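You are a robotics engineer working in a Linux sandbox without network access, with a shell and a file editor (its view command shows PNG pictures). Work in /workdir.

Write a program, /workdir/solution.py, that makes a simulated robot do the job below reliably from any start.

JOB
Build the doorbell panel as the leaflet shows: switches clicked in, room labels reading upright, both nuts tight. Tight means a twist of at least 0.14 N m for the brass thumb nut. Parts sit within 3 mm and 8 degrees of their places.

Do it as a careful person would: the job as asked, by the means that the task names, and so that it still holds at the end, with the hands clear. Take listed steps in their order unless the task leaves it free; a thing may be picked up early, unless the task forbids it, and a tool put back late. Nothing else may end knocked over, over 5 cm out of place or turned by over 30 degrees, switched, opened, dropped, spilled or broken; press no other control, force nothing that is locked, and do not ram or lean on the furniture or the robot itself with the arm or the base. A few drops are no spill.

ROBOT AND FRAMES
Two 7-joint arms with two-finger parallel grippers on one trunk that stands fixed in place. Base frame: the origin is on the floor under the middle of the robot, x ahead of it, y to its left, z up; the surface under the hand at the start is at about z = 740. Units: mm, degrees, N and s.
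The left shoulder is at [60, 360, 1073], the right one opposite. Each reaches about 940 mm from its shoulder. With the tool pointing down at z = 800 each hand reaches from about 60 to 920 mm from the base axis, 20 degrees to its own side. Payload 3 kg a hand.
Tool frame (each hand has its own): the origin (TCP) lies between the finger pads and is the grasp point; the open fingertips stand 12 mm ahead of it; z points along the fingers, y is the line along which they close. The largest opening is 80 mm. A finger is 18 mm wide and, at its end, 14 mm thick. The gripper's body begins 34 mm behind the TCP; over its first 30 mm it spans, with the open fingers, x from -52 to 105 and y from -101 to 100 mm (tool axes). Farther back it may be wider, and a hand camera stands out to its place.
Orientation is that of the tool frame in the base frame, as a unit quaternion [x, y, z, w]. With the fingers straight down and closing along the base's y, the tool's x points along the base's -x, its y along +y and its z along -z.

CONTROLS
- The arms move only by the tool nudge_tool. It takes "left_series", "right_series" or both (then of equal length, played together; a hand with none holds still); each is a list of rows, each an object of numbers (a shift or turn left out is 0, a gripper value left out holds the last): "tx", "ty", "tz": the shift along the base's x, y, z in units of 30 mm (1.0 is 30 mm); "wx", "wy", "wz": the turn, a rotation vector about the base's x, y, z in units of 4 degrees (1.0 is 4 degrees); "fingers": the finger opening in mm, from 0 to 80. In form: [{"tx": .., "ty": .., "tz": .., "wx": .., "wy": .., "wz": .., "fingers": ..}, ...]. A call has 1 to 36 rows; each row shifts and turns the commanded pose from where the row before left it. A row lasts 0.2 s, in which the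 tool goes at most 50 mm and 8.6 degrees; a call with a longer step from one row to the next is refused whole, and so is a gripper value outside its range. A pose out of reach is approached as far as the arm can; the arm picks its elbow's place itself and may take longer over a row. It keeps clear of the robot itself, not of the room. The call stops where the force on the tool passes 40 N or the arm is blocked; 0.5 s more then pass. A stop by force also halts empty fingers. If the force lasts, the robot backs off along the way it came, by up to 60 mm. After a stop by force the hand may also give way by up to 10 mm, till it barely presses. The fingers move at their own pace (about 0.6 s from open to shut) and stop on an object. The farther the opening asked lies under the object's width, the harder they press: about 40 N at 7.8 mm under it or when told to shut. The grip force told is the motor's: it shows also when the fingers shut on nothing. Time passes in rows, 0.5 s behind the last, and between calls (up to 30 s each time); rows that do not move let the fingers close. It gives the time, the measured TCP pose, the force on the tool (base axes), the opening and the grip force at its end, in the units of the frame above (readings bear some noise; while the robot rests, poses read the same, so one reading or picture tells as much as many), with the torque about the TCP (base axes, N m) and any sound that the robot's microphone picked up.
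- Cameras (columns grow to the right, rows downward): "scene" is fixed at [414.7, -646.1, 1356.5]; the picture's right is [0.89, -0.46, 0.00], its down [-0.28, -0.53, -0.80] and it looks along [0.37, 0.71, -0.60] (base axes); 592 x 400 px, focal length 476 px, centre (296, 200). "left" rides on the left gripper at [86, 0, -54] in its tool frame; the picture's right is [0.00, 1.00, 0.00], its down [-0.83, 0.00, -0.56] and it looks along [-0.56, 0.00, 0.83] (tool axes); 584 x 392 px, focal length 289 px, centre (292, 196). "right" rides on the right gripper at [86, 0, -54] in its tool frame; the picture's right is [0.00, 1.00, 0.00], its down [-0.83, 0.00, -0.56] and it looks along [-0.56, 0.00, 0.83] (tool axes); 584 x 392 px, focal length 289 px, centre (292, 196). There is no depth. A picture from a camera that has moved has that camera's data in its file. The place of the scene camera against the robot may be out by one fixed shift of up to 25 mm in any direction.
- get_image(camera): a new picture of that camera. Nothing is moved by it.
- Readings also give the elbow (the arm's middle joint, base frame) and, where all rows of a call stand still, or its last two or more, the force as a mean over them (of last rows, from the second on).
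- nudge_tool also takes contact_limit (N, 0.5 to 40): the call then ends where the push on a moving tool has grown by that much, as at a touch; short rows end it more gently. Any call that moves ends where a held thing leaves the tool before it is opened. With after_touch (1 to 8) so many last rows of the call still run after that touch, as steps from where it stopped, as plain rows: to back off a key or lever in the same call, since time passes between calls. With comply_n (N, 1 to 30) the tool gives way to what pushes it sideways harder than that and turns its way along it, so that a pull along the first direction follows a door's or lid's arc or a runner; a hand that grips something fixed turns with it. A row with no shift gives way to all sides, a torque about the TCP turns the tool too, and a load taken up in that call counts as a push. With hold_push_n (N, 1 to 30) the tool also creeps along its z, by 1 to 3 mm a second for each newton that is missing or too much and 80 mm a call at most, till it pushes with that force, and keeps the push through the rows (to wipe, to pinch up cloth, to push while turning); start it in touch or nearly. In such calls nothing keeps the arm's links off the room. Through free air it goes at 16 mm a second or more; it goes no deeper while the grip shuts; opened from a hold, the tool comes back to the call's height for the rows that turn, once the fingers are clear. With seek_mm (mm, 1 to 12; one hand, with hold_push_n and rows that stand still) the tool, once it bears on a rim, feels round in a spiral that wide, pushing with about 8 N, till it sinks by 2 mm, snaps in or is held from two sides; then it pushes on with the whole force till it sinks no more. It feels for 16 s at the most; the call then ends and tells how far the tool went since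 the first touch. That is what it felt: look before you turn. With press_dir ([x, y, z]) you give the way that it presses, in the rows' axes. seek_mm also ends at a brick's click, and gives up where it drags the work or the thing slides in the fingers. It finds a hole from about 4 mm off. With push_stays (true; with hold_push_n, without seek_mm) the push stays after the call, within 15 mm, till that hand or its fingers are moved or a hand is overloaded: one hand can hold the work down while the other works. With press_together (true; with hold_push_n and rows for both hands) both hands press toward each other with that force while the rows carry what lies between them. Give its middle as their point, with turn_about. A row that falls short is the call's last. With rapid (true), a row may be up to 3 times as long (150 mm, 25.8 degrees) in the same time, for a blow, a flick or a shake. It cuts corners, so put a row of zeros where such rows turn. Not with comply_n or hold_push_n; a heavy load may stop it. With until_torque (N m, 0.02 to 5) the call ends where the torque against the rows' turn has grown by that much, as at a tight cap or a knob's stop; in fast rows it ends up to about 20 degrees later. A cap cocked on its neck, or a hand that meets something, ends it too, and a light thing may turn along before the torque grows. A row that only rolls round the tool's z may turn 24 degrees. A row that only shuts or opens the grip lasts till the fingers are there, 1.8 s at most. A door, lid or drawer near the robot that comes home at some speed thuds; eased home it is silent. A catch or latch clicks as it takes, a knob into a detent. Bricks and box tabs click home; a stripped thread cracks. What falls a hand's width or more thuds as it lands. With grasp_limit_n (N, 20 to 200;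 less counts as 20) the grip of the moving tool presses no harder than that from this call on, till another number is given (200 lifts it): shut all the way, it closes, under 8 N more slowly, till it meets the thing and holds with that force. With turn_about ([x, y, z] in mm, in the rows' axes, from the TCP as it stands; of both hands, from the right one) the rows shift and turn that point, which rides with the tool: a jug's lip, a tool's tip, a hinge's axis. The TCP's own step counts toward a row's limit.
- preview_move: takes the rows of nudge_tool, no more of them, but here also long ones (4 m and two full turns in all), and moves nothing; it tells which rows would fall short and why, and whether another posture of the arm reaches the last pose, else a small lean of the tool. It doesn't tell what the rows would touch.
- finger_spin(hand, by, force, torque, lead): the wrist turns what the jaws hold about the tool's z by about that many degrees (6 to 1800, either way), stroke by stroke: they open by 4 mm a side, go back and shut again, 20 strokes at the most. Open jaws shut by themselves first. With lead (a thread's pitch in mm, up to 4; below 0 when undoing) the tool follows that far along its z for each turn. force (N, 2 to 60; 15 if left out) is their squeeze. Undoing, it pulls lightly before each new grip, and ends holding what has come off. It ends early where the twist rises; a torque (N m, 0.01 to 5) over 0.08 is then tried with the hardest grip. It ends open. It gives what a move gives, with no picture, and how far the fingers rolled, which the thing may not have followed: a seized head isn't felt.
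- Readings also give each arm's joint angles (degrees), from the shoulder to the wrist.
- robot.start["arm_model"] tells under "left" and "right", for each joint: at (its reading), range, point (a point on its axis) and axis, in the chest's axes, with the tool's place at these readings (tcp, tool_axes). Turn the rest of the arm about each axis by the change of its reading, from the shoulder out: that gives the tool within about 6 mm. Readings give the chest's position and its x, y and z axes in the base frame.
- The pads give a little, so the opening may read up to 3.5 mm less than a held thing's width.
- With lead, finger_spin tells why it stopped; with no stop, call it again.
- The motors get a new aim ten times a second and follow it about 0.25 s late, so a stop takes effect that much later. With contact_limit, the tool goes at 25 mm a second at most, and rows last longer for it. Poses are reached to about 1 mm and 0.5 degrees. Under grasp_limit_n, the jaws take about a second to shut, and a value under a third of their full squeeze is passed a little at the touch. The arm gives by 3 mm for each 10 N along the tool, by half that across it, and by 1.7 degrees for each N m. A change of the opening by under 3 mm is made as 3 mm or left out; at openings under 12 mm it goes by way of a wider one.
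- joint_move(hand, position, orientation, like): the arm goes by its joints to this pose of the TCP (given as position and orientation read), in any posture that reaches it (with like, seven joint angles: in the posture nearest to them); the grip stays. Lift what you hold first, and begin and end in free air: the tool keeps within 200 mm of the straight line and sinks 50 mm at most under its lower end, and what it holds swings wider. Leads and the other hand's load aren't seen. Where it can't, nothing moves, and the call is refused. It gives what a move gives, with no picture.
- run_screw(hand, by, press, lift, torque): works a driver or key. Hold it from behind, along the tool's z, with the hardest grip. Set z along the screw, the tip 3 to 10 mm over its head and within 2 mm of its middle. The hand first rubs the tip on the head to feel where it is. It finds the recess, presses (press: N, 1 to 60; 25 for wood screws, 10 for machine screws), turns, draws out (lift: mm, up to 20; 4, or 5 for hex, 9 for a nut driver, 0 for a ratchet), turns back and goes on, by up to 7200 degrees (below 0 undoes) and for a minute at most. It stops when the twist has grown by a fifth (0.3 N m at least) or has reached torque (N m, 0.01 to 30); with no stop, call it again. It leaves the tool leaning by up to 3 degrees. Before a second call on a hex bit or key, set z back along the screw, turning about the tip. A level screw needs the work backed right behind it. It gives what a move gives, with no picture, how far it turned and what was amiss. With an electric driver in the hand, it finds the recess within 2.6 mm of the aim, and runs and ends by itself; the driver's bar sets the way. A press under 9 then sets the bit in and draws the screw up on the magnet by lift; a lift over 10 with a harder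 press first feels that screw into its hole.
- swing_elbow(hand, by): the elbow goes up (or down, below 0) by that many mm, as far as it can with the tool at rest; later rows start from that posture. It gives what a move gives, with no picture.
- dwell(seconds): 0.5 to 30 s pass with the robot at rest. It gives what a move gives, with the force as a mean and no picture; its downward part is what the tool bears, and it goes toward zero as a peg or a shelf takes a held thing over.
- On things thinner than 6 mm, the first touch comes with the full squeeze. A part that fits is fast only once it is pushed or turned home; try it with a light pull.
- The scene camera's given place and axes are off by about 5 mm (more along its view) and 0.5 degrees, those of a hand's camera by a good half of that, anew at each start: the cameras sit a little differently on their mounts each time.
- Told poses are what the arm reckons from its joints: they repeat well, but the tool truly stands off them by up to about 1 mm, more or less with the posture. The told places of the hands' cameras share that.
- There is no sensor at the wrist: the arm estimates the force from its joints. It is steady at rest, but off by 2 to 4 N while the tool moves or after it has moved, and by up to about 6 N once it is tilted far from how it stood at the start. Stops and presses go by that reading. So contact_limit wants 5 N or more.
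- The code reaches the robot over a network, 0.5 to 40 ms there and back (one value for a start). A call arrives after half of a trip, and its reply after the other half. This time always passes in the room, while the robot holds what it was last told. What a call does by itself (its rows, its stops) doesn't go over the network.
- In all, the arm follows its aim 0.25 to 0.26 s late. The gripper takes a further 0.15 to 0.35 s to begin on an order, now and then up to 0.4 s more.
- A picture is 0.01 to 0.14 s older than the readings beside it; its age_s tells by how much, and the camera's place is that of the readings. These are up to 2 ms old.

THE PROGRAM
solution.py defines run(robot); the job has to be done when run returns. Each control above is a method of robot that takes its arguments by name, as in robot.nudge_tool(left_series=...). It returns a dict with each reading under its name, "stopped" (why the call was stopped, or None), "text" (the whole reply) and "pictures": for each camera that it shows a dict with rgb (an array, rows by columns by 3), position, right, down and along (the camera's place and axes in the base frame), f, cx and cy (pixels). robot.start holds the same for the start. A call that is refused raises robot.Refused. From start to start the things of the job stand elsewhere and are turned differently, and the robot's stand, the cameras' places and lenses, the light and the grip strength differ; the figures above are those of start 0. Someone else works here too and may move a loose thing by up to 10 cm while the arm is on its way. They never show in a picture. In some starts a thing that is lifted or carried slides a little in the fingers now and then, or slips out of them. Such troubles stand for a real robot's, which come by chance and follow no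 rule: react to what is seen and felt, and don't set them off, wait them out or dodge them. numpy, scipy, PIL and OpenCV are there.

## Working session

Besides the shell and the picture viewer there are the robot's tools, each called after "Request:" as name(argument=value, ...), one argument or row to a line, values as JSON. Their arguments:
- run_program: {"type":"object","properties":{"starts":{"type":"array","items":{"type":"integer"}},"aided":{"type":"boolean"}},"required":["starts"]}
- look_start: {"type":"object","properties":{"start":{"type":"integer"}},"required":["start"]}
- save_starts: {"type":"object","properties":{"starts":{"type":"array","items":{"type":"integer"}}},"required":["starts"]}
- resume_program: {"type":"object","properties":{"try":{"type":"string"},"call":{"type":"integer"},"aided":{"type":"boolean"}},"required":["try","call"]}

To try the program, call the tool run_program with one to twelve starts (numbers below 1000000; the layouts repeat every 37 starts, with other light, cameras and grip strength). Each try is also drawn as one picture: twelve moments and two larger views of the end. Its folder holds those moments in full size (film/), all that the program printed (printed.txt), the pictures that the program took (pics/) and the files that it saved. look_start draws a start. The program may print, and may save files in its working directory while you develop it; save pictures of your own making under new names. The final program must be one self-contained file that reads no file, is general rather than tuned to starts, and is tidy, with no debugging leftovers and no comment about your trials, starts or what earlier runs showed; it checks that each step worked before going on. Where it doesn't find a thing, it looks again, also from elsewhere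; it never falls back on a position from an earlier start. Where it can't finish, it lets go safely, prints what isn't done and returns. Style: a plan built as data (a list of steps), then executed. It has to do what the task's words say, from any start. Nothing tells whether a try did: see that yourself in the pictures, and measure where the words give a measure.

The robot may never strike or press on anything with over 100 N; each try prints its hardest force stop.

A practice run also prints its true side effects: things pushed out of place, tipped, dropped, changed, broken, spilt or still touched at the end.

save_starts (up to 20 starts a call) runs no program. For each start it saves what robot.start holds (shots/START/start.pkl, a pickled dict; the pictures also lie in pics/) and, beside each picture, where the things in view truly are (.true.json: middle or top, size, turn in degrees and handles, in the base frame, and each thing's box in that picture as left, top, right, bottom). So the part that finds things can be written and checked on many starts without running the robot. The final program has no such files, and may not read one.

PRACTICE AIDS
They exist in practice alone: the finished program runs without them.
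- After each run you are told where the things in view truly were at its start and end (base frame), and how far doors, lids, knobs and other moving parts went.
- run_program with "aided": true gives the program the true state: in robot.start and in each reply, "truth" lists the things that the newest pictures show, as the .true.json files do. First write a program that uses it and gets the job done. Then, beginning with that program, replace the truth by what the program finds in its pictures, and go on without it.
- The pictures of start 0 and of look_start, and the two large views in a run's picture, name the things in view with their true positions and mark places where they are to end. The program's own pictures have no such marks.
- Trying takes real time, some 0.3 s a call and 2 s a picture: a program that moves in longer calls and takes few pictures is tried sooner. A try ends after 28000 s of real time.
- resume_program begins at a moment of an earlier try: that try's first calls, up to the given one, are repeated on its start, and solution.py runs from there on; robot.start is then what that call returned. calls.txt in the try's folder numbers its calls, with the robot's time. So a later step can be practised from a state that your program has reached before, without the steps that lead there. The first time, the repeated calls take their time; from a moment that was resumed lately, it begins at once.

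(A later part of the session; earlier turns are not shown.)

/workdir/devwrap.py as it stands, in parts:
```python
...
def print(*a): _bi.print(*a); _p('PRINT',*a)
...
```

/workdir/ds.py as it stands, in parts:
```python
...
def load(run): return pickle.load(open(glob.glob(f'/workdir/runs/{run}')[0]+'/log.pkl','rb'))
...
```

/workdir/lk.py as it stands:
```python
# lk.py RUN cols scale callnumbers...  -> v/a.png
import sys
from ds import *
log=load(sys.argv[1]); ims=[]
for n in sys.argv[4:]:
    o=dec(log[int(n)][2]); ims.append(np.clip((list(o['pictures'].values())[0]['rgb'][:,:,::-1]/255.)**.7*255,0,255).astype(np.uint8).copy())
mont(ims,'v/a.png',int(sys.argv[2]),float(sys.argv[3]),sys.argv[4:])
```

Request:
run_program(
  starts=[3,26,27,5,15,9,2,8,1,20,29,35],
  aided=true,
)

```text
start 3: the program ran to its end; ended at 741 s after 384 calls; force stops 0; side effects: none; picture: runs/026_start3/film.png
truly, at the start (base frame, mm): bell back plate middle [805.0, -75.0, 768.0], turned -80.0 degrees; bell button middle [845.0, 263.0, 749.0], turned -41.0 degrees; red room label middle [750.0, -242.0, 756.0], turned -81.0 degrees; bell button middle [795.0, 120.0, 753.0], turned 90.0 degrees; yellow room label middle [681.0, -254.0, 756.0], turned -81.0 degrees; bell button middle [795.0, 62.0, 753.0], turned 90.0 degrees; blue room label middle [819.0, -231.0, 756.0], turned -81.0 degrees; bell cover middle [764.0, -327.0, 756.0], turned -81.0 degrees; bell switch middle [796.0, 238.0, 750.0], turned 22.0 degrees; bell switch middle [720.0, 120.0, 754.0], turned -90.0 degrees; bell switch middle [720.0, 62.0, 754.0], turned -90.0 degrees; brass thumb nut middle [870.0, 160.0, 752.0], turned 90.0 degrees; brass thumb nut middle [870.0, 80.0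, 752.0], turned 90.0 degrees; teal cover tray middle [758.0, -292.0, 746.0], turned -81.0 degrees; teal switch tray middle [795.0, 120.0, 746.0], turned -90.0 degrees
truly, at the end (base frame, mm): bell back plate middle [806.0, -78.0, 768.0], turned -79.0 degrees; bell button middle [737.0, -92.0, 785.0], turned -30.0 degrees; red room label middle [877.0, -64.0, 773.0], turned -79.0 degrees; bell button middle [794.0, -81.0, 785.0], turned 102.0 degrees; yellow room label middle [820.0, -76.0, 773.0], turned -79.0 degrees; bell button middle [851.0, -69.0, 785.0], turned 101.0 degrees; blue room label middle [763.0, -87.0, 773.0], turned -79.0 degrees; bell cover middle [805.0, -79.0, 773.0], turned -79.0 degrees; brass thumb nut middle [708.0, -97.0, 793.0], turned 84.0 degrees; brass thumb nut middle [904.0, -59.0, 793.0], turned 58.0 degrees; teal cover tray middle [758.0, -292.0, 746.0], turned -81.0 degrees
click in switch 3: the fingers met something on their way down
click in switch 3: the fingers met something on their way down
click in switch 3: the fingers met something on their way down
The doorbell panel is built.

start 26: the program ran to its end; ended at 762 s after 386 calls; force stops 0; side effects: none; picture: runs/026_start26/film.png
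truly, at the start (base frame, mm): bell back plate middle [697.0, -113.0, 768.0], turned -89.0 degrees; bell button middle [796.0, 152.0, 753.0], turned -110.0 degrees; red room label middle [716.0, -275.0, 756.0], turned -98.0 degrees; bell button middle [745.0, 70.0, 753.0], turned 90.0 degrees; yellow room label middle [647.0, -265.0, 756.0], turned -98.0 degrees; bell button middle [745.0, 12.0, 753.0], turned 90.0 degrees; blue room label middle [786.0, -284.0, 756.0], turned -98.0 degrees; bell cover middle [705.0, -360.0, 756.0], turned -98.0 degrees; bell switch middle [665.0, 255.0, 750.0], turned 15.0 degrees; bell switch middle [670.0, 70.0, 754.0], turned -90.0 degrees; bell switch middle [670.0, 12.0, 754.0], turned -90.0 degrees; brass thumb nut middle [820.0, 110.0, 752.0], turned 90.0 degrees; brass thumb nut middle [820.0, 30.0, 752.0], turned 90.0 degrees; teal switch tray middle [745.0, 70.0, 746.0], turned -90.0 degrees; teal cover tray middle [710.0, -324.0, 746.0], turned -98.0 degrees
truly, at the end (base frame, mm): bell back plate middle [696.0, -115.0, 768.0], turned -90.0 degrees; bell button middle [625.0, -115.0, 785.0], turned -20.0 degrees; red room label middle [768.0, -115.0, 773.0], turned -90.0 degrees; bell button middle [683.0, -115.0, 785.0], turned 90.0 degrees; yellow room label middle [710.0, -115.0, 773.0], turned -90.0 degrees; bell button middle [741.0, -115.0, 785.0], turned 91.0 degrees; blue room label middle [652.0, -115.0, 773.0], turned -90.0 degrees; bell cover middle [696.0, -116.0, 773.0], turned -90.0 degrees; brass thumb nut middle [596.0, -115.0, 793.0], turned 71.0 degrees; brass thumb nut middle [796.0, -116.0, 793.0], turned 66.0 degrees; teal cover tray middle [710.0, -324.0, 746.0], turned -98.0 degrees
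put the cover on: the cover slipped out of the fingers
set nut 2 on its stud: the nut slipped out of the fingers
The doorbell panel is built.

start 27: the program ran to its end; ended at 754 s after 378 calls; force stops 0; side effects: none; picture: runs/026_start27/film.png
truly, at the start (base frame, mm): bell back plate middle [766.0, -137.0, 768.0], turned -98.0 degrees; bell button middle [782.0, 235.0, 749.0], turned -34.0 degrees; red room label middle [704.0, -333.0, 756.0], turned -73.0 degrees; bell button middle [745.0, 70.0, 753.0], turned 90.0 degrees; yellow room label middle [637.0, -353.0, 756.0], turned -73.0 degrees; bell button middle [745.0, 12.0, 753.0], turned 90.0 degrees; blue room label middle [771.0, -313.0, 756.0], turned -73.0 degrees; bell cover middle [729.0, -415.0, 756.0], turned -73.0 degrees; bell switch middle [685.0, 186.0, 750.0], turned -86.0 degrees; bell switch middle [670.0, 70.0, 754.0], turned -90.0 degrees; bell switch middle [670.0, 12.0, 754.0], turned -90.0 degrees; brass thumb nut middle [820.0, 110.0, 752.0], turned 90.0 degrees; brass thumb nut middle [820.0, 30.0, 752.0], turned 90.0 degrees; teal cover tray middle [719.0, -381.0, 746.0], turned -73.0 degrees; teal switch tray middle [745.0, 70.0, 746.0], turned -90.0 degrees
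truly, at the end (base frame, mm): bell back plate middle [767.0, -136.0, 768.0], turned -98.0 degrees; bell button middle [697.0, -126.0, 785.0], turned -41.0 degrees; red room label middle [839.0, -146.0, 773.0], turned -98.0 degrees; bell button middle [754.0, -134.0, 785.0], turned 83.0 degrees; yellow room label middle [781.0, -138.0, 773.0], turned -98.0 degrees; bell button middle [812.0, -142.0, 785.0], turned 83.0 degrees; blue room label middle [724.0, -130.0, 773.0], turned -98.0 degrees; bell cover middle [767.0, -135.0, 773.0], turned -98.0 degrees; brass thumb nut middle [668.0, -122.0, 793.0], turned 63.0 degrees; brass thumb nut middle [866.0, -149.0, 793.0], turned 62.0 degrees; teal cover tray middle [719.0, -381.0, 746.0], turned -73.0 degrees
slide the panel back to where the plate lay: the plate did not follow the hand
The doorbell panel is built.

start 5: the program ran to its end; ended at 694 s after 352 calls; force stops 0; side effects: none; picture: runs/026_start5/film.png
truly, at the start (base frame, mm): bell back plate middle [712.0, -43.0, 768.0], turned 73.0 degrees; bell button middle [710.0, 351.0, 749.0], turned 48.0 degrees; red room label middle [720.0, -241.0, 756.0], turned -100.0 degrees; bell button middle [745.0, 170.0, 753.0], turned 90.0 degrees; yellow room label middle [651.0, -228.0, 756.0], turned -100.0 degrees; bell button middle [745.0, 112.0, 753.0], turned 90.0 degrees; blue room label middle [789.0, -253.0, 756.0], turned -100.0 degrees; bell cover middle [704.0, -325.0, 756.0], turned -100.0 degrees; bell switch middle [767.0, 255.0, 754.0], turned -177.0 degrees; bell switch middle [670.0, 170.0, 754.0], turned -90.0 degrees; bell switch middle [670.0, 112.0, 754.0], turned -90.0 degrees; brass thumb nut middle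 [820.0, 210.0, 752.0], turned 90.0 degrees; brass thumb nut middle [820.0, 130.0, 752.0], turned 90.0 degrees; teal switch tray middle [745.0, 170.0, 746.0], turned -90.0 degrees; teal cover tray middle [711.0, -290.0, 746.0], turned -100.0 degrees
truly, at the end (base frame, mm): bell back plate middle [714.0, -44.0, 768.0], turned 73.0 degrees; bell button middle [781.0, -65.0, 785.0], turned 30.0 degrees; red room label middle [645.0, -23.0, 773.0], turned 73.0 degrees; bell button middle [726.0, -48.0, 785.0], turned 73.0 degrees; yellow room label middle [700.0, -40.0, 773.0], turned 73.0 degrees; bell button middle [671.0, -31.0, 785.0], turned 28.0 degrees; blue room label middle [755.0, -57.0, 773.0], turned 73.0 degrees; bell cover middle [713.0, -44.0, 773.0], turned 73.0 degrees; brass thumb nut middle [809.0, -74.0, 793.0], turned 61.0 degrees; brass thumb nut middle [618.0, -15.0, 793.0], turned 61.0 degrees; teal cover tray middle [711.0, -290.0, 746.0], turned -100.0 degrees; teal switch tray middle [745.0, 170.0, 746.0], turned -90.0 degrees
The doorbell panel is built.

start 15: the program ran to its end; ended at 728 s after 359 calls; force stops 0; side effects: none; picture: runs/026_start15/film.png
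truly, at the start (base frame, mm): bell back plate middle [726.0, -92.0, 768.0], turned 86.0 degrees; bell button middle [791.0, 273.0, 749.0], turned -149.0 degrees; red room label middle [730.0, -236.0, 756.0], turned -96.0 degrees; bell button middle [745.0, 120.0, 753.0], turned 90.0 degrees; yellow room label middle [660.0, -229.0, 756.0], turned -96.0 degrees; bell button middle [745.0, 62.0, 753.0], turned 90.0 degrees; blue room label middle [800.0, -244.0, 756.0], turned -96.0 degrees; bell cover middle [721.0, -322.0, 756.0], turned -96.0 degrees; bell switch middle [763.0, 189.0, 754.0], turned -121.0 degrees; bell switch middle [670.0, 120.0, 754.0], turned -90.0 degrees; bell switch middle [670.0, 62.0, 754.0], turned -90.0 degrees; brass thumb nut middle [820.0, 160.0, 752.0], turned 90.0 degrees; brass thumb nut middle [820.0, 80.0, 752.0], turned 90.0 degrees; teal switch tray middle [745.0, 120.0, 746.0], turned -90.0 degrees; teal cover tray middle [725.0, -286.0, 746.0], turned -96.0 degrees
truly, at the end (base frame, mm): bell back plate middle [726.0, -94.0, 768.0], turned 86.0 degrees; bell button middle [796.0, -99.0, 785.0], turned -153.0 degrees; red room label middle [654.0, -89.0, 773.0], turned 86.0 degrees; bell button middle [738.0, -95.0, 785.0], turned 86.0 degrees; yellow room label middle [712.0, -94.0, 773.0], turned 86.0 degrees; bell button middle [681.0, -92.0, 785.0], turned 86.0 degrees; blue room label middle [769.0, -97.0, 773.0], turned 86.0 degrees; bell cover middle [726.0, -94.0, 773.0], turned 86.0 degrees; brass thumb nut middle [826.0, -101.0, 793.0], turned 65.0 degrees; brass thumb nut middle [626.0, -88.0, 793.0], turned 62.0 degrees; teal cover tray middle [725.0, -286.0, 746.0], turned -96.0 degrees
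The doorbell panel is built.

start 9: the program ran to its end; ended at 646 s after 323 calls; force stops 0; side effects: none; picture: runs/026_start9/film.png
truly, at the start (base frame, mm): bell back plate middle [738.0, -24.0, 768.0], turned -96.0 degrees; bell button middle [841.0, 262.0, 753.0], turned 100.0 degrees; red room label middle [748.0, -235.0, 756.0], turned -64.0 degrees; bell button middle [752.0, 183.0, 753.0], turned 91.0 degrees; yellow room label middle [686.0, -266.0, 756.0], turned -64.0 degrees; bell button middle [752.0, 125.0, 753.0], turned 91.0 degrees; blue room label middle [811.0, -204.0, 756.0], turned -64.0 degrees; bell cover middle [786.0, -312.0, 756.0], turned -64.0 degrees; bell switch middle [756.0, 346.0, 750.0], turned -29.0 degrees; bell switch middle [677.0, 182.0, 754.0], turned -89.0 degrees; bell switch middle [677.0, 124.0, 754.0], turned -89.0 degrees; brass thumb nut middle [826.0, 223.0, 752.0], turned 91.0 degrees; brass thumb nut middle [827.0, 143.0, 752.0], turned 91.0 degrees; teal cover tray middle [770.0, -279.0, 746.0], turned -64.0 degrees; teal switch tray middle [752.0, 183.0, 746.0], turned -89.0 degrees
truly, at the end (base frame, mm): bell back plate middle [738.0, -23.0, 768.0], turned -96.0 degrees; bell button middle [668.0, -16.0, 785.0], turned -176.0 degrees; red room label middle [810.0, -31.0, 773.0], turned -96.0 degrees; bell button middle [726.0, -22.0, 785.0], turned 84.0 degrees; yellow room label middle [753.0, -25.0, 773.0], turned -96.0 degrees; bell button middle [784.0, -28.0, 785.0], turned 84.0 degrees; blue room label middle [695.0, -18.0, 773.0], turned -96.0 degrees; bell cover middle [739.0, -23.0, 773.0], turned -96.0 degrees; brass thumb nut middle [639.0, -12.0, 793.0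], turned 58.0 degrees; brass thumb nut middle [837.0, -35.0, 793.0], turned 75.0 degrees; teal cover tray middle [770.0, -279.0, 746.0], turned -64.0 degrees; teal switch tray middle [752.0, 183.0, 746.0], turned -89.0 degrees
The doorbell panel is built.

start 2: the program ran to its end; ended at 778 s after 370 calls; force stops 0; side effects: none; picture: runs/026_start2/film.png
truly, at the start (base frame, mm): bell back plate middle [705.0, -49.0, 768.0], turned 99.0 degrees; bell button middle [812.0, 286.0, 749.0], turned 52.0 degrees; red room label middle [745.0, -223.0, 756.0], turned -98.0 degrees; bell button middle [745.0, 170.0, 753.0], turned 90.0 degrees; yellow room label middle [676.0, -213.0, 756.0], turned -98.0 degrees; bell button middle [745.0, 112.0, 753.0], turned 90.0 degrees; blue room label middle [814.0, -233.0, 756.0], turned -98.0 degrees; bell cover middle [733.0, -308.0, 756.0], turned -98.0 degrees; bell switch middle [743.0, 333.0, 750.0], turned -5.0 degrees; bell switch middle [670.0, 170.0, 754.0], turned -90.0 degrees; bell switch middle [670.0, 112.0, 754.0], turned -90.0 degrees; brass thumb nut middle [820.0, 210.0, 752.0], turned 90.0 degrees; brass thumb nut middle [820.0, 130.0, 752.0], turned 90.0 degrees; teal cover tray middle [738.0, -272.0, 746.0], turned -98.0 degrees; teal switch tray middle [745.0, 170.0, 746.0], turned -90.0 degrees
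truly, at the end (base frame, mm): bell back plate middle [707.0, -49.0, 768.0], turned 99.0 degrees; bell button middle [777.0, -37.0, 785.0], turned 18.0 degrees; red room label middle [636.0, -61.0, 773.0], turned 99.0 degrees; bell button middle [720.0, -47.0, 785.0], turned 100.0 degrees; yellow room label middle [693.0, -51.0, 773.0], turned 99.0 degrees; bell button middle [662.0, -57.0, 785.0], turned 100.0 degrees; blue room label middle [750.0, -41.0, 773.0], turned 99.0 degrees; bell cover middle [707.0, -49.0, 773.0], turned 99.0 degrees; brass thumb nut middle [806.0, -32.0, 793.0], turned 77.0 degrees; brass thumb nut middle [609.0, -65.0, 793.0], turned 77.0 degrees; teal cover tray middle [738.0, -272.0, 746.0], turned -98.0 degrees; teal switch tray middle [745.0, 170.0, 746.0], turned -90.0 degrees
The doorbell panel is built.

start 8: the program ran to its end; ended at 703 s after 357 calls; force stops 0; side effects: none; picture: runs/026_start8/film.png
truly, at the start (base frame, mm): bell back plate middle [758.0, -79.0, 768.0], turned -92.0 degrees; bell button middle [733.0, 236.0, 749.0], turned 31.0 degrees; red room label middle [749.0, -243.0, 756.0], turned -77.0 degrees; bell button middle [731.0, 106.0, 753.0], turned 90.0 degrees; yellow room label middle [681.0, -259.0, 756.0], turned -77.0 degrees; bell button middle [731.0, 48.0, 753.0], turned 90.0 degrees; blue room label middle [818.0, -227.0, 756.0], turned -77.0 degrees; bell cover middle [769.0, -327.0, 756.0], turned -77.0 degrees; bell switch middle [759.0, 283.0, 750.0], turned -19.0 degrees; bell switch middle [656.0, 106.0, 754.0], turned -90.0 degrees; bell switch middle [656.0, 48.0, 754.0], turned -90.0 degrees; brass thumb nut middle [806.0, 146.0, 752.0], turned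 90.0 degrees; brass thumb nut middle [806.0, 66.0, 752.0], turned 90.0 degrees; teal switch tray middle [731.0, 106.0, 746.0], turned -90.0 degrees; teal cover tray middle [761.0, -292.0, 746.0], turned -77.0 degrees
truly, at the end (base frame, mm): bell back plate middle [758.0, -80.0, 768.0], turned -93.0 degrees; bell button middle [687.0, -77.0, 785.0], turned -32.0 degrees; red room label middle [830.0, -84.0, 773.0], turned -93.0 degrees; bell button middle [745.0, -80.0, 785.0], turned 87.0 degrees; yellow room label middle [772.0, -81.0, 773.0], turned -93.0 degrees; bell button middle [803.0, -83.0, 785.0], turned 87.0 degrees; blue room label middle [714.0, -78.0, 773.0], turned -93.0 degrees; bell cover middle [758.0, -81.0, 773.0], turned -93.0 degrees; brass thumb nut middle [658.0, -75.0, 793.0], turned 69.0 degrees; brass thumb nut middle [857.0, -85.0, 793.0], turned 71.0 degrees; teal cover tray middle [761.0, -292.0, 746.0], turned -77.0 degrees
set button 3: the fingers met something on their way down
The doorbell panel is built.

start 1: the program ran to its end; ended at 655 s after 334 calls; force stops 0; side effects: none; picture: runs/026_start1/film.png
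truly, at the start (base frame, mm): bell back plate middle [759.0, -28.0, 768.0], turned -90.0 degrees; bell button middle [773.0, 357.0, 749.0], turned 142.0 degrees; red room label middle [722.0, -198.0, 756.0], turned -82.0 degrees; bell button middle [745.0, 170.0, 753.0], turned 90.0 degrees; yellow room label middle [652.0, -208.0, 756.0], turned -82.0 degrees; bell button middle [745.0, 112.0, 753.0], turned 90.0 degrees; blue room label middle [791.0, -188.0, 756.0], turned -82.0 degrees; bell cover middle [734.0, -284.0, 756.0], turned -82.0 degrees; bell switch middle [731.0, 247.0, 754.0], turned -109.0 degrees; bell switch middle [670.0, 170.0, 754.0], turned -90.0 degrees; bell switch middle [670.0, 112.0, 754.0], turned -90.0 degrees; brass thumb nut middle [820.0, 210.0, 752.0], turned 90.0 degrees; brass thumb nut middle [820.0, 130.0, 752.0], turned 90.0 degrees; teal cover tray middle [729.0, -248.0, 746.0], turned -82.0 degrees; teal switch tray middle [745.0, 170.0, 746.0], turned -90.0 degrees
truly, at the end (base frame, mm): bell back plate middle [761.0, -30.0, 768.0], turned -91.0 degrees; bell button middle [691.0, -29.0, 785.0], turned 141.0 degrees; red room label middle [834.0, -31.0, 773.0], turned -91.0 degrees; bell button middle [749.0, -30.0, 785.0], turned 89.0 degrees; yellow room label middle [776.0, -30.0, 773.0], turned -91.0 degrees; bell button middle [807.0, -30.0, 785.0], turned 89.0 degrees; blue room label middle [718.0, -29.0, 773.0], turned -91.0 degrees; bell cover middle [761.0, -30.0, 773.0], turned -91.0 degrees; brass thumb nut middle [661.0, -28.0, 793.0], turned 73.0 degrees; brass thumb nut middle [861.0, -31.0, 793.0], turned 74.0 degrees; teal cover tray middle [729.0, -248.0, 746.0], turned -82.0 degrees; teal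 switch tray middle [745.0, 170.0, 746.0], turned -90.0 degrees
The doorbell panel is built.

start 20: the program ran to its end; ended at 636 s after 322 calls; force stops 0; side effects: none; picture: runs/026_start20/film.png
truly, at the start (base frame, mm): bell back plate middle [774.0, 17.0, 768.0], turned -103.0 degrees; bell button middle [681.0, 359.0, 749.0], turned -50.0 degrees; red room label middle [733.0, -152.0, 756.0], turned -89.0 degrees; bell button middle [745.0, 220.0, 753.0], turned 90.0 degrees; yellow room label middle [663.0, -152.0, 756.0], turned -89.0 degrees; bell button middle [745.0, 162.0, 753.0], turned 90.0 degrees; blue room label middle [803.0, -151.0, 756.0], turned -89.0 degrees; bell cover middle [734.0, -238.0, 756.0], turned -89.0 degrees; bell switch middle [745.0, 387.0, 750.0], turned 79.0 degrees; bell switch middle [670.0, 220.0, 754.0], turned -90.0 degrees; bell switch middle [670.0, 162.0, 754.0], turned -90.0 degrees; brass thumb nut middle [820.0, 260.0, 752.0], turned 90.0 degrees; brass thumb nut middle [820.0, 180.0, 752.0], turned 90.0 degrees; teal cover tray middle [733.0, -202.0, 746.0], turned -89.0 degrees; teal switch tray middle [745.0, 220.0, 746.0], turned -90.0 degrees
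truly, at the end (base frame, mm): bell back plate middle [775.0, 17.0, 768.0], turned -102.0 degrees; bell button middle [706.0, 31.0, 785.0], turned -61.0 degrees; red room label middle [846.0, 2.0, 773.0], turned -102.0 degrees; bell button middle [763.0, 20.0, 785.0], turned 78.0 degrees; yellow room label middle [789.0, 14.0, 773.0], turned -102.0 degrees; bell button middle [819.0, 8.0, 785.0], turned 78.0 degrees; blue room label middle [732.0, 26.0, 773.0], turned -102.0 degrees; bell cover middle [775.0, 17.0, 773.0], turned -102.0 degrees; brass thumb nut middle [677.0, 38.0, 793.0], turned 49.0 degrees; brass thumb nut middle [873.0, -4.0, 793.0], turned 56.0 degrees; teal switch tray middle [746.0, 221.0, 746.0], turned -90.0 degrees; teal cover tray middle [733.0, -202.0, 746.0], turned -89.0 degrees
The doorbell panel is built.

start 29: the program ran to its end; ended at 645 s after 322 calls; force stops 0; side effects: none; picture: runs/026_start29/film.png
truly, at the start (base frame, mm): bell back plate middle [759.0, -29.0, 768.0], turned -95.0 degrees; bell button middle [671.0, 342.0, 749.0], turned 80.0 degrees; red room label middle [722.0, -165.0, 756.0], turned -88.0 degrees; bell button middle [745.0, 170.0, 753.0], turned 90.0 degrees; yellow room label middle [652.0, -167.0, 756.0], turned -88.0 degrees; bell button middle [745.0, 112.0, 753.0], turned 90.0 degrees; blue room label middle [792.0, -163.0, 756.0], turned -88.0 degrees; bell cover middle [724.0, -251.0, 756.0], turned -88.0 degrees; bell switch middle [651.0, 286.0, 750.0], turned 168.0 degrees; bell switch middle [670.0, 170.0, 754.0], turned -90.0 degrees; bell switch middle [670.0, 112.0, 754.0], turned -90.0 degrees; brass thumb nut middle [820.0, 210.0, 752.0],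 turned 90.0 degrees; brass thumb nut middle [820.0, 130.0, 752.0], turned 90.0 degrees; teal switch tray middle [745.0, 170.0, 746.0], turned -90.0 degrees; teal cover tray middle [723.0, -215.0, 746.0], turned -88.0 degrees
truly, at the end (base frame, mm): bell back plate middle [758.0, -28.0, 768.0], turned -95.0 degrees; bell button middle [688.0, -21.0, 785.0], turned 76.0 degrees; red room label middle [831.0, -35.0, 773.0], turned -95.0 degrees; bell button middle [746.0, -26.0, 785.0], turned 85.0 degrees; yellow room label middle [773.0, -29.0, 773.0], turned -95.0 degrees; bell button middle [804.0, -32.0, 785.0], turned 39.0 degrees; blue room label middle [715.0, -24.0, 773.0], turned -95.0 degrees; bell cover middle [759.0, -27.0, 773.0], turned -95.0 degrees; brass thumb nut middle [659.0, -19.0, 793.0], turned 72.0 degrees; brass thumb nut middle [858.0, -37.0, 793.0], turned 71.0 degrees; teal cover tray middle [723.0, -215.0, 746.0], turned -88.0 degrees; teal switch tray middle [745.0, 170.0, 746.0], turned -90.0 degrees
The doorbell panel is built.

start 35: the program ran to its end; ended at 755 s after 366 calls; force stops 0; side effects: none; picture: runs/026_start35/film.png
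truly, at the start (base frame, mm): bell back plate middle [752.0, -12.0, 768.0], turned 89.0 degrees; bell button middle [649.0, 338.0, 749.0], turned 48.0 degrees; red room label middle [731.0, -170.0, 756.0], turned -95.0 degrees; bell button middle [745.0, 220.0, 753.0], turned 90.0 degrees; yellow room label middle [661.0, -164.0, 756.0], turned -95.0 degrees; bell button middle [745.0, 162.0, 753.0], turned 90.0 degrees; blue room label middle [801.0, -177.0, 756.0], turned -95.0 degrees; bell cover middle [724.0, -256.0, 756.0], turned -95.0 degrees; bell switch middle [794.0, 350.0, 750.0], turned -32.0 degrees; bell switch middle [670.0, 220.0, 754.0], turned -90.0 degrees; bell switch middle [670.0, 162.0, 754.0], turned -90.0 degrees; brass thumb nut middle [820.0, 260.0, 752.0], turned 90.0 degrees; brass thumb nut middle [820.0, 180.0, 752.0], turned 90.0 degrees; teal cover tray middle [727.0, -220.0, 746.0], turned -95.0 degrees; teal switch tray middle [745.0, 220.0, 746.0], turned -90.0 degrees
truly, at the end (base frame, mm): bell back plate middle [654.0, -12.0, 768.0], turned 89.0 degrees; bell button middle [649.0, 338.0, 749.0], turned 48.0 degrees; red room label middle [731.0, -170.0, 756.0], turned -95.0 degrees; bell button middle [745.0, 220.0, 753.0], turned 90.0 degrees; yellow room label middle [661.0, -164.0, 756.0], turned -95.0 degrees; bell button middle [745.0, 162.0, 753.0], turned 90.0 degrees; blue room label middle [801.0, -177.0, 756.0], turned -95.0 degrees; bell cover middle [724.0, -256.0, 756.0], turned -95.0 degrees; bell switch middle [794.0, 350.0, 750.0], turned -32.0 degrees; bell switch middle [666.0, -12.0, 771.0], turned -91.0 degrees; bell switch middle [608.0, -11.0, 771.0], turned -92.0 degrees; brass thumb nut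 middle [820.0, 260.0, 752.0], turned 90.0 degrees; brass thumb nut middle [820.0, 180.0, 752.0], turned 90.0 degrees; teal cover tray middle [727.0, -220.0, 746.0], turned -95.0 degrees; teal switch tray middle [745.0, 220.0, 746.0], turned -90.0 degrees
click in switch 3: no switch could be taken
click in switch 3: no switch could be taken
click in switch 3: no switch could be taken
click in switch 3: no switch could be taken
click in switch 3: no switch could be taken
Not done: click in switch 3; set the red label upright; set the yellow label upright; set the blue label upright; set button 1; set button 2; set button 3; put the cover on; set nut 1 on its stud; tighten nut 1; set nut 2 on its stud; tighten nut 2; slide the panel back to where the plate lay
```

```bash
cd /workdir; python3 sm.py '026_*'; python3 ov.py '026_*'
```

```text
== runs/026_start1    #334 t655.5 nudge r
 | swi in0.48(0.2,-0.3) p12 p20 p30!  | swi in0.51(0.5,-0.5) p12 p20!  | swi in0.38(0.3,-0.7) in0.42(0.2,-0.6) rub6 p12 in0.37(0.1,-0.6) rub6 p12 in0.57(0.4,-0.8) p12 p20 p30!  | red in0.46(0.7,-0.4)  | yel in0.53(-0.2,0.4)  | blu in0.46(-0.4,0.5) p7  | but in0.39(0.1,-0.5)  | but in0.50(0.1,-0.8)  | but in0.44(0.2,-0.5) p7  | cov in0.04(-0.2,0.2)  | nut in0.51(-0.2,-0.2)  | tig STOP#249 1 STOP#254 1 STOP#259 1  | nut in0.50(-0.0,0.0) P0.37  | tig STOP#306 1 STOP#311 1 STOP#316 1 <<PRINT The doorbell panel is built.>>
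== runs/026_start15    #359 t728.4 nudge r
 | swi in0.36(-0.1,-0.2) p12 p20 p30!  | swi in0.25(0.1,-0.9) p12 p20 p30!  | swi in0.24(-0.0,-0.3) p12 p20 p30!  | red in0.64(0.1,1.0) p7  | yel in0.64(-0.2,-0.2) p7 rub7  | blu in0.60(-0.2,0.0) p7 rub7  | but in0.38(-0.3,-0.1)  | but in0.41(-0.2,-0.1) p7  | but in0.37(0.2,-0.3)  | cov in0.07(0.1,-0.1)  | nut relay in0.18(-0.1,0.2) p7 rub7  | tig STOP#261 1 STOP#266 1 STOP#271 1  | nut relay in0.54(0.1,-0.3)  | tig STOP#332 1 STOP#337 1 STOP#342 1 <<PRINT The doorbell panel is built.>>
== runs/026_start2    #370 t777.9 nudge r
 | swi in0.46(0.0,-0.2) p12 p20 p30!  | swi in0.23(-0.1,0.0) p12 p20!  | swi in0.27(0.2,-0.2) p12 p20!  | red in0.55(0.5,-0.2) p7 rub7  | yel in0.64(0.1,0.2)  | blu in0.61(0.2,-0.2) p7 rub7  | but in0.26(-0.1,-0.3)  | but in0.26(-0.2,-0.1)  | but relay in0.59(0.2,4.3) in0.59(0.3,4.2)  | cov in0.07(0.3,0.4)  | nut in0.33(-0.0,-0.5)  | tig STOP#284 1 STOP#289 1 STOP#294 1  | nut in0.21(0.3,-0.2) p7  | tig STOP#342 1 STOP#347 1 STOP#352 1 <<PRINT The doorbell panel is built.>>
== runs/026_start20    #322 t636.3 nudge l
 | swi in0.41(0.2,-0.4) p12 p20!  | swi in0.39(0.0,-0.5) p12!  | swi in0.44(0.3,-0.3) p12 p20 p30!  | red in0.42(0.3,-0.2) p7  | yel in0.47(0.4,-0.1) p7 rub7  | blu in0.46(0.1,-1.1) p7 rub7  | but in0.45(-0.4,-0.2)  | but in0.52(-0.1,-0.6) p7  | but in0.52(0.1,0.1)  | cov in0.10(0.2,0.2)  | nut in0.63(0.1,-1.4) in0.41(0.0,-1.3)  | tig STOP#238 1 STOP#243 1 STOP#248 1  | nut in0.44(0.1,0.3)  | tig STOP#295 1 STOP#300 1 STOP#305 1 <<PRINT The doorbell panel is built.>>
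== runs/026_start26    #386 t762.2 nudge r
 | swi in0.26(0.1,-0.2) p12 p20 p30!  | swi in0.30(0.3,-0.6) p12 p20 p30!  | swi in0.44(0.1,-0.1) rub6 p12 p20 p30!  | red in0.46(-0.3,0.1)  | yel in0.64(0.1,1.4) s0.74  | blu in0.42(-0.3,4.1) in0.41(0.2,3.6)  | but in0.42(-0.1,-0.3)  | but in0.48(-0.0,-0.2)  | but in0.61(-0.1,-0.2) p7 rub7  | cov SLIP <<PRINT put the cover on: the cover slipped out of the fingers>>  | cov in0.05(-0.1,0.3)  | nut relay relay in0.33(-0.0,-0.5) s0.66  | tig STOP#287 1 STOP#292 1 STOP#297 1 s0.73  | nut relay SLIP <<PRINT set nut 2 on its stud: the nut slipped out of the fingers>>  | nut in0.41(0.2,-0.1)  | tig STOP#358 1 STOP#363 1 STOP#368 1 <<PRINT The doorbell panel is built.>>
== runs/026_start27    #378 t753.6 nudge r
 | swi in0.44(0.2,-0.4) p12 p20!  | swi in0.44(0.4,-0.5) P0.39 p12 p20 p30!  | swi in0.38(0.1,-0.4) P0.35 in0.44(0.4,-0.7) P0.33 rub6 p12 p20! P0.38  | red in0.46(-0.0,-0.4)  | yel in0.64(-0.2,0.7) p7 rub7  | blu in0.58(0.0,0.2) p7 rub7  | but in0.42(-0.1,-0.3)  | but in0.39(-0.0,-0.3) P0.39  | but in0.40(0.3,-0.5) P0.41 s0.73  | cov in0.06(0.1,-0.1) in0.11(0.2,-0.1)  | nut relay in0.28(0.0,-0.7)  | tig STOP#267 1 STOP#272 1 STOP#277 1 s0.74  | nut relay in0.42(-0.1,-0.6) P0.39 s0.74  | tig STOP#337 1 STOP#342 1 STOP#347 1 s0.71 <<PRINT slide the panel back to where the plate lay: the plate did not follow the hand>> <<PRINT The doorbell panel is built.>>
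== runs/026_start29    #322 t644.9 nudge r
 | swi in0.26(0.2,-0.3) p12 p20 p30!  | swi in0.46(0.3,-0.4) p12 p20!  | swi in0.40(0.3,-0.5) p12 p20 p30!  | red in0.48(0.1,-0.1)  | yel in0.47(0.1,-0.3)  | blu in0.47(0.0,-0.3) p7  | but in0.39(0.0,-0.4)  | but in0.42(-0.1,-0.3)  | but in0.53(0.3,-0.3)  | cov in0.05(0.2,-0.2)  | nut in0.50(0.2,-0.7)  | tig STOP#235 1 STOP#240 1 STOP#245 1 s0.74  | nut in0.37(0.0,-0.2) p7 rub7 s0.66  | tig STOP#294 1 STOP#299 1 STOP#304 1 <<PRINT The doorbell panel is built.>>
== runs/026_start3    #384 t741.3 nudge r
 | swi in0.28(0.2,-0.4) p12 p20!  | swi in0.26(0.0,0.1) p12 p20 p30!  | swi <<PRINT click in switch 3: the fingers met something on their way down>>  | swi <<PRINT click in switch 3: the fingers met something on their way down>>  | swi <<PRINT click in switch 3: the fingers met something on their way down>>  | swi in0.26(0.0,-0.1) p12 p20!  | red in0.45(0.5,-0.2)  | yel in0.45(-0.3,0.9)  | blu in0.25(-0.5,0.6)  | but relay in0.30(-0.0,-0.7)  | but in0.53(0.1,-0.4)  | but in0.41(0.2,-0.8)  | cov in0.05(-0.0,-0.0)  | nut relay in0.35(0.3,-0.9)  | tig STOP#287 1 STOP#292 1 STOP#297 1  | nut relay in0.30(0.2,-0.5)  | tig STOP#356 1 STOP#361 1 STOP#366 1 <<PRINT The doorbell panel is built.>>
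== runs/026_start35    #366 t754.5 nudge l
 | swi in0.33(0.0,-0.5) p12 p20!  | swi in0.31(0.2,-0.1) p12 p20 p30!  | swi <<PRINT click in switch 3: no switch could be taken>>  | swi <<PRINT click in switch 3: no switch could be taken>>  | swi <<PRINT click in switch 3: no switch could be taken>>  | swi <<PRINT click in switch 3: no switch could be taken>>  | swi <<PRINT click in switch 3: no switch could be taken>> <<PRINT Not done: click in switch 3; set the red label upright; set the yellow label upright; set the blue label>>
== runs/026_start5    #352 t694.3 nudge r
 | swi in0.26(0.2,-0.5) p12 p20!  | swi in0.18(0.1,-0.3) p12 p20!  | swi in0.30(0.2,0.0) p12 p20 p30!  | red in0.45(-0.1,-0.0) p7  | yel in0.53(0.3,-0.2)  | blu in0.51(-0.3,-0.6) p7 rub7  | but in0.41(0.0,-0.2)  | but in0.34(-0.2,-0.6)  | but in0.33(0.0,-0.3)  | cov in0.07(0.1,-0.5) p7 rub7 in0.23(0.1,4.5) in0.28(0.1,4.5) p7 rub7  | nut in0.33(0.2,-0.6) p7  | tig STOP#254 1 STOP#259 1 STOP#264 1  | nut relay in0.51(0.3,-0.8)  | tig STOP#325 1 STOP#330 1 STOP#335 1 <<PRINT The doorbell panel is built.>>
== runs/026_start8    #357 t702.9 nudge r
 | swi in0.30(0.3,-0.5) p12 p20 p30!  | swi in0.44(0.3,-0.5) p12 p20 p30!  | swi in0.48(0.0,-0.3) p12 p20!  | red in0.47(0.1,-0.1)  | yel in0.58(0.6,-0.4) p7 rub7  | blu in0.44(-0.0,0.5)  | but in0.48(-0.1,-0.2)  | but in0.58(0.4,-0.5)  | but <<PRINT set button 3: the fingers met something on their way down>>  | but in0.56(0.3,-0.5) p7 rub7  | cov in0.06(0.1,0.2)  | nut relay in0.32(0.2,-0.2)  | tig STOP#268 1 STOP#273 1 STOP#278 1  | nut in0.37(0.4,-0.9) in0.43(-0.1,-0.0) p7  | tig STOP#329 1 STOP#334 1 STOP#339 1 <<PRINT The doorbell panel is built.>>
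== runs/026_start9    #323 t646.2 nudge r
 | swi in0.29(0.3,0.0) p12 p20!  | swi in0.33(0.4,-0.6) p12 p20!  | swi in0.21(0.2,-0.9) p12 p20!  | red in0.42(0.3,-0.6) p7 rub7  | yel in0.47(-0.4,0.6) p7  | blu in0.49(0.0,0.2) p7 rub7  | but in0.29(-0.2,-0.4)  | but in0.31(-0.2,-0.4)  | but in0.39(-0.3,-0.4) p7  | cov in0.05(0.1,-0.2)  | nut in0.39(-0.1,-0.4)  | tig STOP#235 1 STOP#240 1 STOP#245 1  | nut in0.28(0.0,-0.8) s0.74  | tig STOP#295 1 STOP#300 1 STOP#305 1 s0.72 <<PRINT The doorbell panel is built.>>
runs/026_start1 grip [41.6, 41.6] 
    left z51.0->45.0 over 15 twists [1.0, 1.0, 1.0]
    left z51.0->45.0 over 16 twists [1.0, 1.0, 1.0]
runs/026_start15 grip [40.5, 40.7] 
    left z51.0->45.0 over 22 twists [1.0, 1.0, 1.0]
    right z52.0->46.0 over 20 twists [1.0, 1.0, 1.0]
runs/026_start2 grip [43.7, 43.6] 
    left z51.0->45.0 over 21 twists [1.0, 1.0, 1.0]
    left z51.0->45.0 over 22 twists [1.0, 1.0, 1.0]
runs/026_start20 grip [46.7, 46.5] 
    left z51.0->45.0 over 20 twists [1.0, 1.0, 1.0]
    left z51.0->45.0 over 19 twists [1.0, 1.0, 1.0]
runs/026_start26 grip [38.4, 38.6] 
    right z52.0->46.0 over 18 twists [1.0, 1.0, 1.0]
    left z51.0->45.0 over 17 twists [1.0, 1.0, 1.0]
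runs/026_start27 grip [46.3, 46.8] 
    right z52.0->46.0 over 20 twists [1.0, 1.0, 1.0]
    left z51.0->45.0 over 19 twists [1.0, 1.0, 1.0]
runs/026_start29 grip [35.5, 35.8] 
    left z51.0->45.0 over 13 twists [1.0, 1.0, 1.0]
    left z51.0->45.0 over 14 twists [1.0, 1.0, 1.0]
runs/026_start3 grip [36.4, 36.7] 
    right z52.0->46.0 over 14 twists [1.0, 1.0, 1.0]
    left z51.0->45.0 over 16 twists [1.0, 1.0, 1.0]
runs/026_start35 grip [47.7, 28.7] 
runs/026_start5 grip [33.3, 33.6] 
    left z51.0->45.0 over 11 twists [1.0, 1.0, 1.0]
    right z51.0->45.0 over 12 twists [1.0, 1.0, 1.0]
runs/026_start8 grip [38.7, 38.5] 
    right z51.0->46.0 over 17 twists [1.0, 1.0, 1.0]
    left z51.0->45.0 over 19 twists [1.0, 1.0, 1.0]
runs/026_start9 grip [26.9, 26.8] 
    left z51.0->45.0 over 9 twists [1.0, 1.0, 1.0]
    left z51.0->45.0 over 10 twists [1.0, 1.0, 1.0]
```

```bash
cd /workdir; grep -n "mount switch" runs/026_start35/trace.txt; awk '/> mount switch -70/{c++} c==1' runs/026_start35/trace.txt | cut -c1-260 | head -60
```

```text
31:> mount switch 45.60 21.00 function
65:> mount switch -12.60 21.00 function
100:> mount switch -70.80 21.00 function
204:> mount switch -70.80 21.00 function
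310:> mount switch -70.80 21.00 function
416:> mount switch -70.80 21.00 function
522:> mount switch -70.80 21.00 function
> mount switch -70.80 21.00 function
> hand_for (723.95 -14.45 781.22 -0.00 0.00)
< hand_for  left
     choose switch(793.95 349.53 739.90 56.66 0.00) left(793.95 349.53 757.40 56.66 0.00) o44 c1.9
   #57 t94.5 nudge l [661.5, -11.2, 834.6] F[0.3, 1.5, 0.7] w34.0 g0.1  
   #58 t97.6 nudge l [793.5, 350.0, 817.6] F[0.4, 0.0, 0.0] w60.1 g0.1  
   #59 look
     notice cov[722,-256,745]q0.78 yel[662,-164,744]q0.74 nut[820,179,744]q0.66 nut[820,259,744]q0.64 blu[801,-177,744]q0.59 red[733,-171,744]q0.58 but[746,219,744]q0.53 but[649,339,740]q0.51 but[746,161,744]q0.51
   #60 t100.7 nudge l [793.5, 349.9, 835.0] F[-0.5, -0.9, 0.1] w60.1 g0.1  
   #61 t103.2 nudge l [679.6, 200.8, 930.0] F[0.3, 0.3, -0.9] w79.9 g0.1  
   #62 look
     notice but[745,219,744]q0.85 but[745,161,744]q0.84 cov[722,-256,745]q0.78 yel[662,-164,744]q0.74 swi[793,349,740]q0.63 blu[801,-177,744]q0.59 red[733,-171,744]q0.58 nut[820,179,744]q0.57 but[649,338,740]q0.55 nut[819,259,744]q0.54
     choose switch(793.12 349.26 739.95 56.74 0.00) left(793.12 349.26 757.45 56.74 0.00) o44 c1.9
   #63 t108.1 nudge l [793.5, 349.0, 817.5] F[0.7, -0.6, 1.0] w60.1 g0.0  
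   #64 look
     notice but[745,219,744]q0.85 but[745,161,744]q0.84 cov[722,-256,745]q0.78 yel[662,-164,744]q0.74 nut[820,259,744]q0.61 blu[801,-177,744]q0.59 red[733,-171,744]q0.58 nut[820,179,744]q0.57 but[649,338,740]q0.55
   #65 t111.1 nudge l [793.0, 349.1, 834.4] F[0.5, 0.4, 0.1] w60.1 g0.0  
   #66 t113.6 nudge l [680.3, 200.5, 930.1] F[1.4, -1.1, 0.3] w79.9 g0.1  
   #67 look
     notice but[745,219,744]q0.84 but[745,161,744]q0.83 cov[722,-256,745]q0.78 yel[662,-164,744]q0.74 swi[793,349,740]q0.62 blu[801,-177,744]q0.59 red[733,-171,744]q0.58 nut[819,179,744]q0.57 nut[819,260,744]q0.55 but[649,338,740]q0.52
     choose switch(793.18 349.33 739.95 56.83 0.00) left(793.18 349.33 757.45 56.83 0.00) o44 c1.9
   #68 t117.9 nudge l [793.5, 349.8, 818.5] F[1.7, 0.5, 0.6] w60.1 g0.0  
   #69 look
     notice but[745,219,744]q0.84 but[745,161,744]q0.83 cov[722,-256,745]q0.78 yel[662,-164,744]q0.74 nut[820,259,744]q0.62 blu[801,-177,744]q0.59 red[733,-171,744]q0.58 nut[819,179,744]q0.57 but[649,338,740]q0.52
   #70 t120.6 nudge l [793.1, 349.8, 834.9] F[0.7, 0.4, 0.2] w60.1 g0.0  
   #71 t123.1 nudge l [679.9, 200.7, 930.0] F[1.3, 0.1, 0.0] w79.9 g0.1  
   #72 look
     notice but[745,219,744]q0.82 but[745,161,744]q0.80 cov[722,-256,745]q0.78 yel[662,-164,744]q0.74 swi[793,349,740]q0.62 nut[820,179,744]q0.60 blu[801,-177,744]q0.59 red[733,-171,744]q0.58 but[649,338,740]q0.53 nut[820,259,744]q0.52
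     choose switch(793.49 349.39 739.94 58.19 0.00) left(793.49 349.39 757.44 58.19 0.00) o44 c1.9
   #73 t128.0 nudge l [793.9, 350.2, 817.6] F[1.4, -1.1, -1.6] w60.1 g0.1  
   #74 look
     notice but[745,219,744]q0.82 but[745,161,744]q0.80 cov[722,-256,745]q0.78 yel[662,-164,744]q0.74 nut[820,259,744]q0.61 nut[820,179,744]q0.60 blu[801,-177,744]q0.59 red[733,-171,744]q0.58 but[649,338,740]q0.53
   #75 t130.5 nudge l [793.2, 349.9, 835.2] F[1.8, 1.0, -0.8] w60.1 g0.1  
   #76 t133.0 nudge l [679.5, 200.3, 929.6] F[0.8, -1.3, -0.5] w79.9 g0.1  
   #77 look
     notice but[745,219,744]q0.83 but[745,161,744]q0.82 cov[722,-256,745]q0.78 yel[662,-164,744]q0.74 swi[793,349,740]q0.62 blu[801,-177,744]q0.59 red[733,-171,744]q0.58 nut[819,179,744]q0.56 nut[819,259,744]q0.56 but[649,338,740]q0.52
     choose switch(793.19 349.31 739.94 57.30 0.00) left(793.19 349.31 757.44 57.30 0.00) o44 c1.9
   #78 t137.9 nudge l [793.5, 349.7, 818.1] F[-0.8, 0.1, -0.1] w60.1 g0.0  
   #79 look
     notice but[745,219,744]q0.83 but[745,161,744]q0.82 cov[722,-256,745]q0.78 yel[662,-164,744]q0.74 nut[820,259,744]q0.62 blu[801,-177,744]q0.59 red[733,-171,744]q0.58 nut[819,179,744]q0.56 but[649,338,740]q0.52
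   #80 t140.8 nudge l [793.2, 349.7, 834.5] F[-0.4, -0.6, -1.6] w60.1 g0.1  
   #81 t143.3 nudge l [679.5, 200.3, 930.6] F[0.3, -0.8, -0.3] w79.9 g0.0  
   #82 look
     notice but[745,219,744]q0.84 but[745,161,744]q0.79 cov[722,-256,745]q0.78 yel[662,-164,744]q0.74 swi[794,349,740]q0.63 nut[820,179,744]q0.62 blu[801,-177,744]q0.59 red[733,-171,744]q0.58 nut[820,259,744]q0.55 but[649,339,740]q0.51
     choose switch(793.65 349.47 739.94 57.00 0.00) left(793.65 349.47 757.44 57.00 0.00) o44 c1.9
   #83 t148.5 nudge l [793.5, 349.9, 818.0] F[0.4, -2.2, 2.0] w60.1 g0.0  
   #84 look
     notice but[745,219,744]q0.84 but[745,161,744]q0.79 cov[722,-256,745]q0.78 yel[662,-164,744]q0.74 nut[820,179,744]q0.62 nut[820,259,744]q0.61 blu[801,-177,744]q0.59 red[733,-171,744]q0.58 but[649,339,740]q0.51
   #85 t151.6 nudge l [793.0, 350.0, 834.8] F[-0.7, 0.0, 0.8] w60.1 g0.0  
   #86 t154.1 nudge l [679.7, 200.1, 930.1] F[-0.3, 0.0, 0.8] w79.9 g0.1  
   #87 look
     notice but[745,219,744]q0.83 but[745,161,744]q0.81 cov[722,-256,745]q0.78 yel[662,-164,744]q0.74 swi[793,349,740]q0.64 blu[801,-177,744]q0.59 red[733,-171,744]q0.58 nut[820,179,744]q0.58 nut[819,259,744]q0.53 but[649,338,740]q0.50
     choose switch(793.35 349.26 739.94 56.70 0.00) left(793.35 349.26 757.44 56.70 0.00) o44 c1.9
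   #88 t159.2 nudge l [793.5, 350.3, 817.6] F[0.9, 0.1, 1.1] w60.1 g0.1  
   #89 look
     notice but[745,219,744]q0.83 but[745,161,744]q0.81 cov[722,-256,745]q0.78 yel[662,-164,744]q0.74 nut[820,259,744]q0.63 blu[801,-177,744]q0.59 red[733,-171,744]q0.58 nut[820,179,744]q0.58 but[649,338,740]q0.50
   #90 t162.2 nudge l [793.6, 349.3, 834.4] F[0.3, -0.3, -0.1] w60.1 g0.1  
   #91 t164.7 nudge l [679.8, 200.2, 929.7] F[-0.2, -0.2, 0.5] w79.9 g0.2  
   #92 look
     notice but[745,219,744]q0.85 cov[722,-256,745]q0.78 but[745,161,744]q0.75 yel[662,-164,744]q0.74 swi[793,349,740]q0.62 blu[801,-177,744]q0.59 red[733,-171,744]q0.58 nut[820,179,744]q0.57 nut[819,259,744]q0.54 but[649,338,740]q0.51
```

```bash
cd /workdir; python3 lk.py 026_start35 2 1.4 59 62; python3 - <<'EOF'
import pickle
for run,r in (('026_start9',range(228,250)),('026_start5',range(248,268))):
    log=pickle.load(open(f'/workdir/runs/{run}/log.pkl','rb'))
    from scipy.spatial.transform import Rotation as R
    for i in r:
        n,k,o=log[i]
        if n!='nudge_tool': continue
        h='left' if 'left_series' in k else 'right'
        print(i,o['clock'],round(R.from_quat(o[h+'_orientation']).as_euler('zyx',degrees=True)[0],1),o[h+'_wrist_torque'],o[h+'_gripper_width'],o[h+'_grip_force'],o['stopped'])
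EOF
```

```text
228 399.3 115.5 [0.06, -0.03, -0.06] 32.0 0.2 None
229 400.3 116.0 [0.04, 0.0, -0.08] 32.0 0.2 None
230 409.6 115.8 [0.06, 0.06, -0.13] 32.4 0.1 None
231 410.6 116.0 [0.0, 0.08, -0.1] 32.4 0.0 None
232 420.2 115.7 [-0.07, -0.13, -0.12] 32.8 0.0 None
233 421.1 116.0 [-0.04, -0.13, -0.14] 32.8 0.0 None
234 422.4 116.0 [0.0, 0.03, -0.11] 20.9 26.0 None
235 423.3 117.3 [0.18, -0.04, -0.17] 20.9 26.2 stopped in row 2 (left hand): the torque grew by the amount asked; the commanded pose is now the measured one
236 426.1 176.0 [0.08, -0.05, -0.09] 20.9 25.9 None
237 427.2 176.0 [0.01, -0.09, -0.04] 32.8 0.0 None
238 429.7 115.6 [-0.1, -0.01, -0.07] 32.8 0.1 None
239 430.9 115.7 [-0.11, -0.14, -0.12] 20.9 26.3 None
240 431.9 119.7 [0.03, 0.21, -0.21] 20.9 26.0 stopped in row 3 (left hand): the torque grew by the amount asked; the commanded pose is now the measured one
241 434.6 175.8 [-0.03, -0.07, -0.16] 20.9 25.7 None
242 435.9 175.8 [-0.03, -0.01, -0.05] 33.1 0.1 None
243 438.3 115.5 [0.04, -0.07, -0.06] 33.1 0.1 None
244 439.6 115.7 [-0.1, 0.17, -0.09] 20.9 25.7 None
245 440.7 120.8 [0.03, -0.16, -0.08] 20.9 26.1 stopped in row 3 (left hand): the torque grew by the amount asked; the commanded pose is now the measured one
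246 443.4 175.8 [-0.03, 0.14, -0.1] 20.9 25.8 None
247 444.8 175.8 [-0.04, 0.15, -0.08] 33.1 0.1 None
248 445.9 -174.3 [-0.07, 0.06, 0.01] 37.1 0.1 None
249 447.0 -174.3 [-0.1, 0.04, -0.1] 37.1 0.1 None
248 439.9 126.7 [0.09, 0.16, -0.02] 31.0 0.0 None
249 449.4 126.5 [-0.1, 0.15, -0.17] 31.5 0.0 None
250 450.3 126.6 [-0.12, 0.04, -0.11] 31.5 0.0 None
251 459.6 126.5 [0.0, 0.21, -0.04] 31.4 0.1 None
252 460.5 126.8 [0.08, 0.21, -0.02] 31.4 0.0 None
253 461.9 126.8 [0.05, 0.3, -0.05] 20.8 33.0 None
254 462.7 127.9 [-0.05, 0.09, -0.08] 20.8 32.5 stopped in row 2 (left hand): the torque grew by the amount asked; the commanded pose is now the measured one
255 465.4 -173.6 [0.03, -0.05, -0.09] 20.9 33.2 None
256 466.7 -173.6 [-0.08, -0.06, -0.08] 30.9 0.1 None
257 469.0 126.6 [0.09, 0.12, -0.03] 30.9 0.1 None
258 470.3 126.7 [0.14, 0.23, -0.01] 20.8 32.8 None
259 471.4 132.4 [0.15, 0.14, -0.08] 20.8 33.0 stopped in row 3 (left hand): the torque grew by the amount asked; the commanded pose is now the measured one
260 474.1 -173.8 [0.16, 0.21, -0.09] 21.0 32.9 None
261 475.4 -173.7 [0.04, 0.17, -0.06] 31.0 0.2 None
262 477.8 126.4 [0.11, 0.2, 0.02] 31.0 0.1 None
263 479.1 126.5 [0.1, 0.15, 0.04] 20.9 33.3 None
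264 480.2 134.4 [0.21, 0.07, -0.15] 20.8 32.8 stopped in row 4 (left hand): the torque grew by the amount asked; the commanded pose is now the measured one
265 482.8 -173.7 [0.23, 0.05, 0.17] 21.0 33.2 None
266 484.1 -173.7 [0.14, 0.01, 0.16] 31.0 0.0 None
267 485.2 -163.6 [-0.09, -0.01, 0.03] 37.0 0.0 None
```

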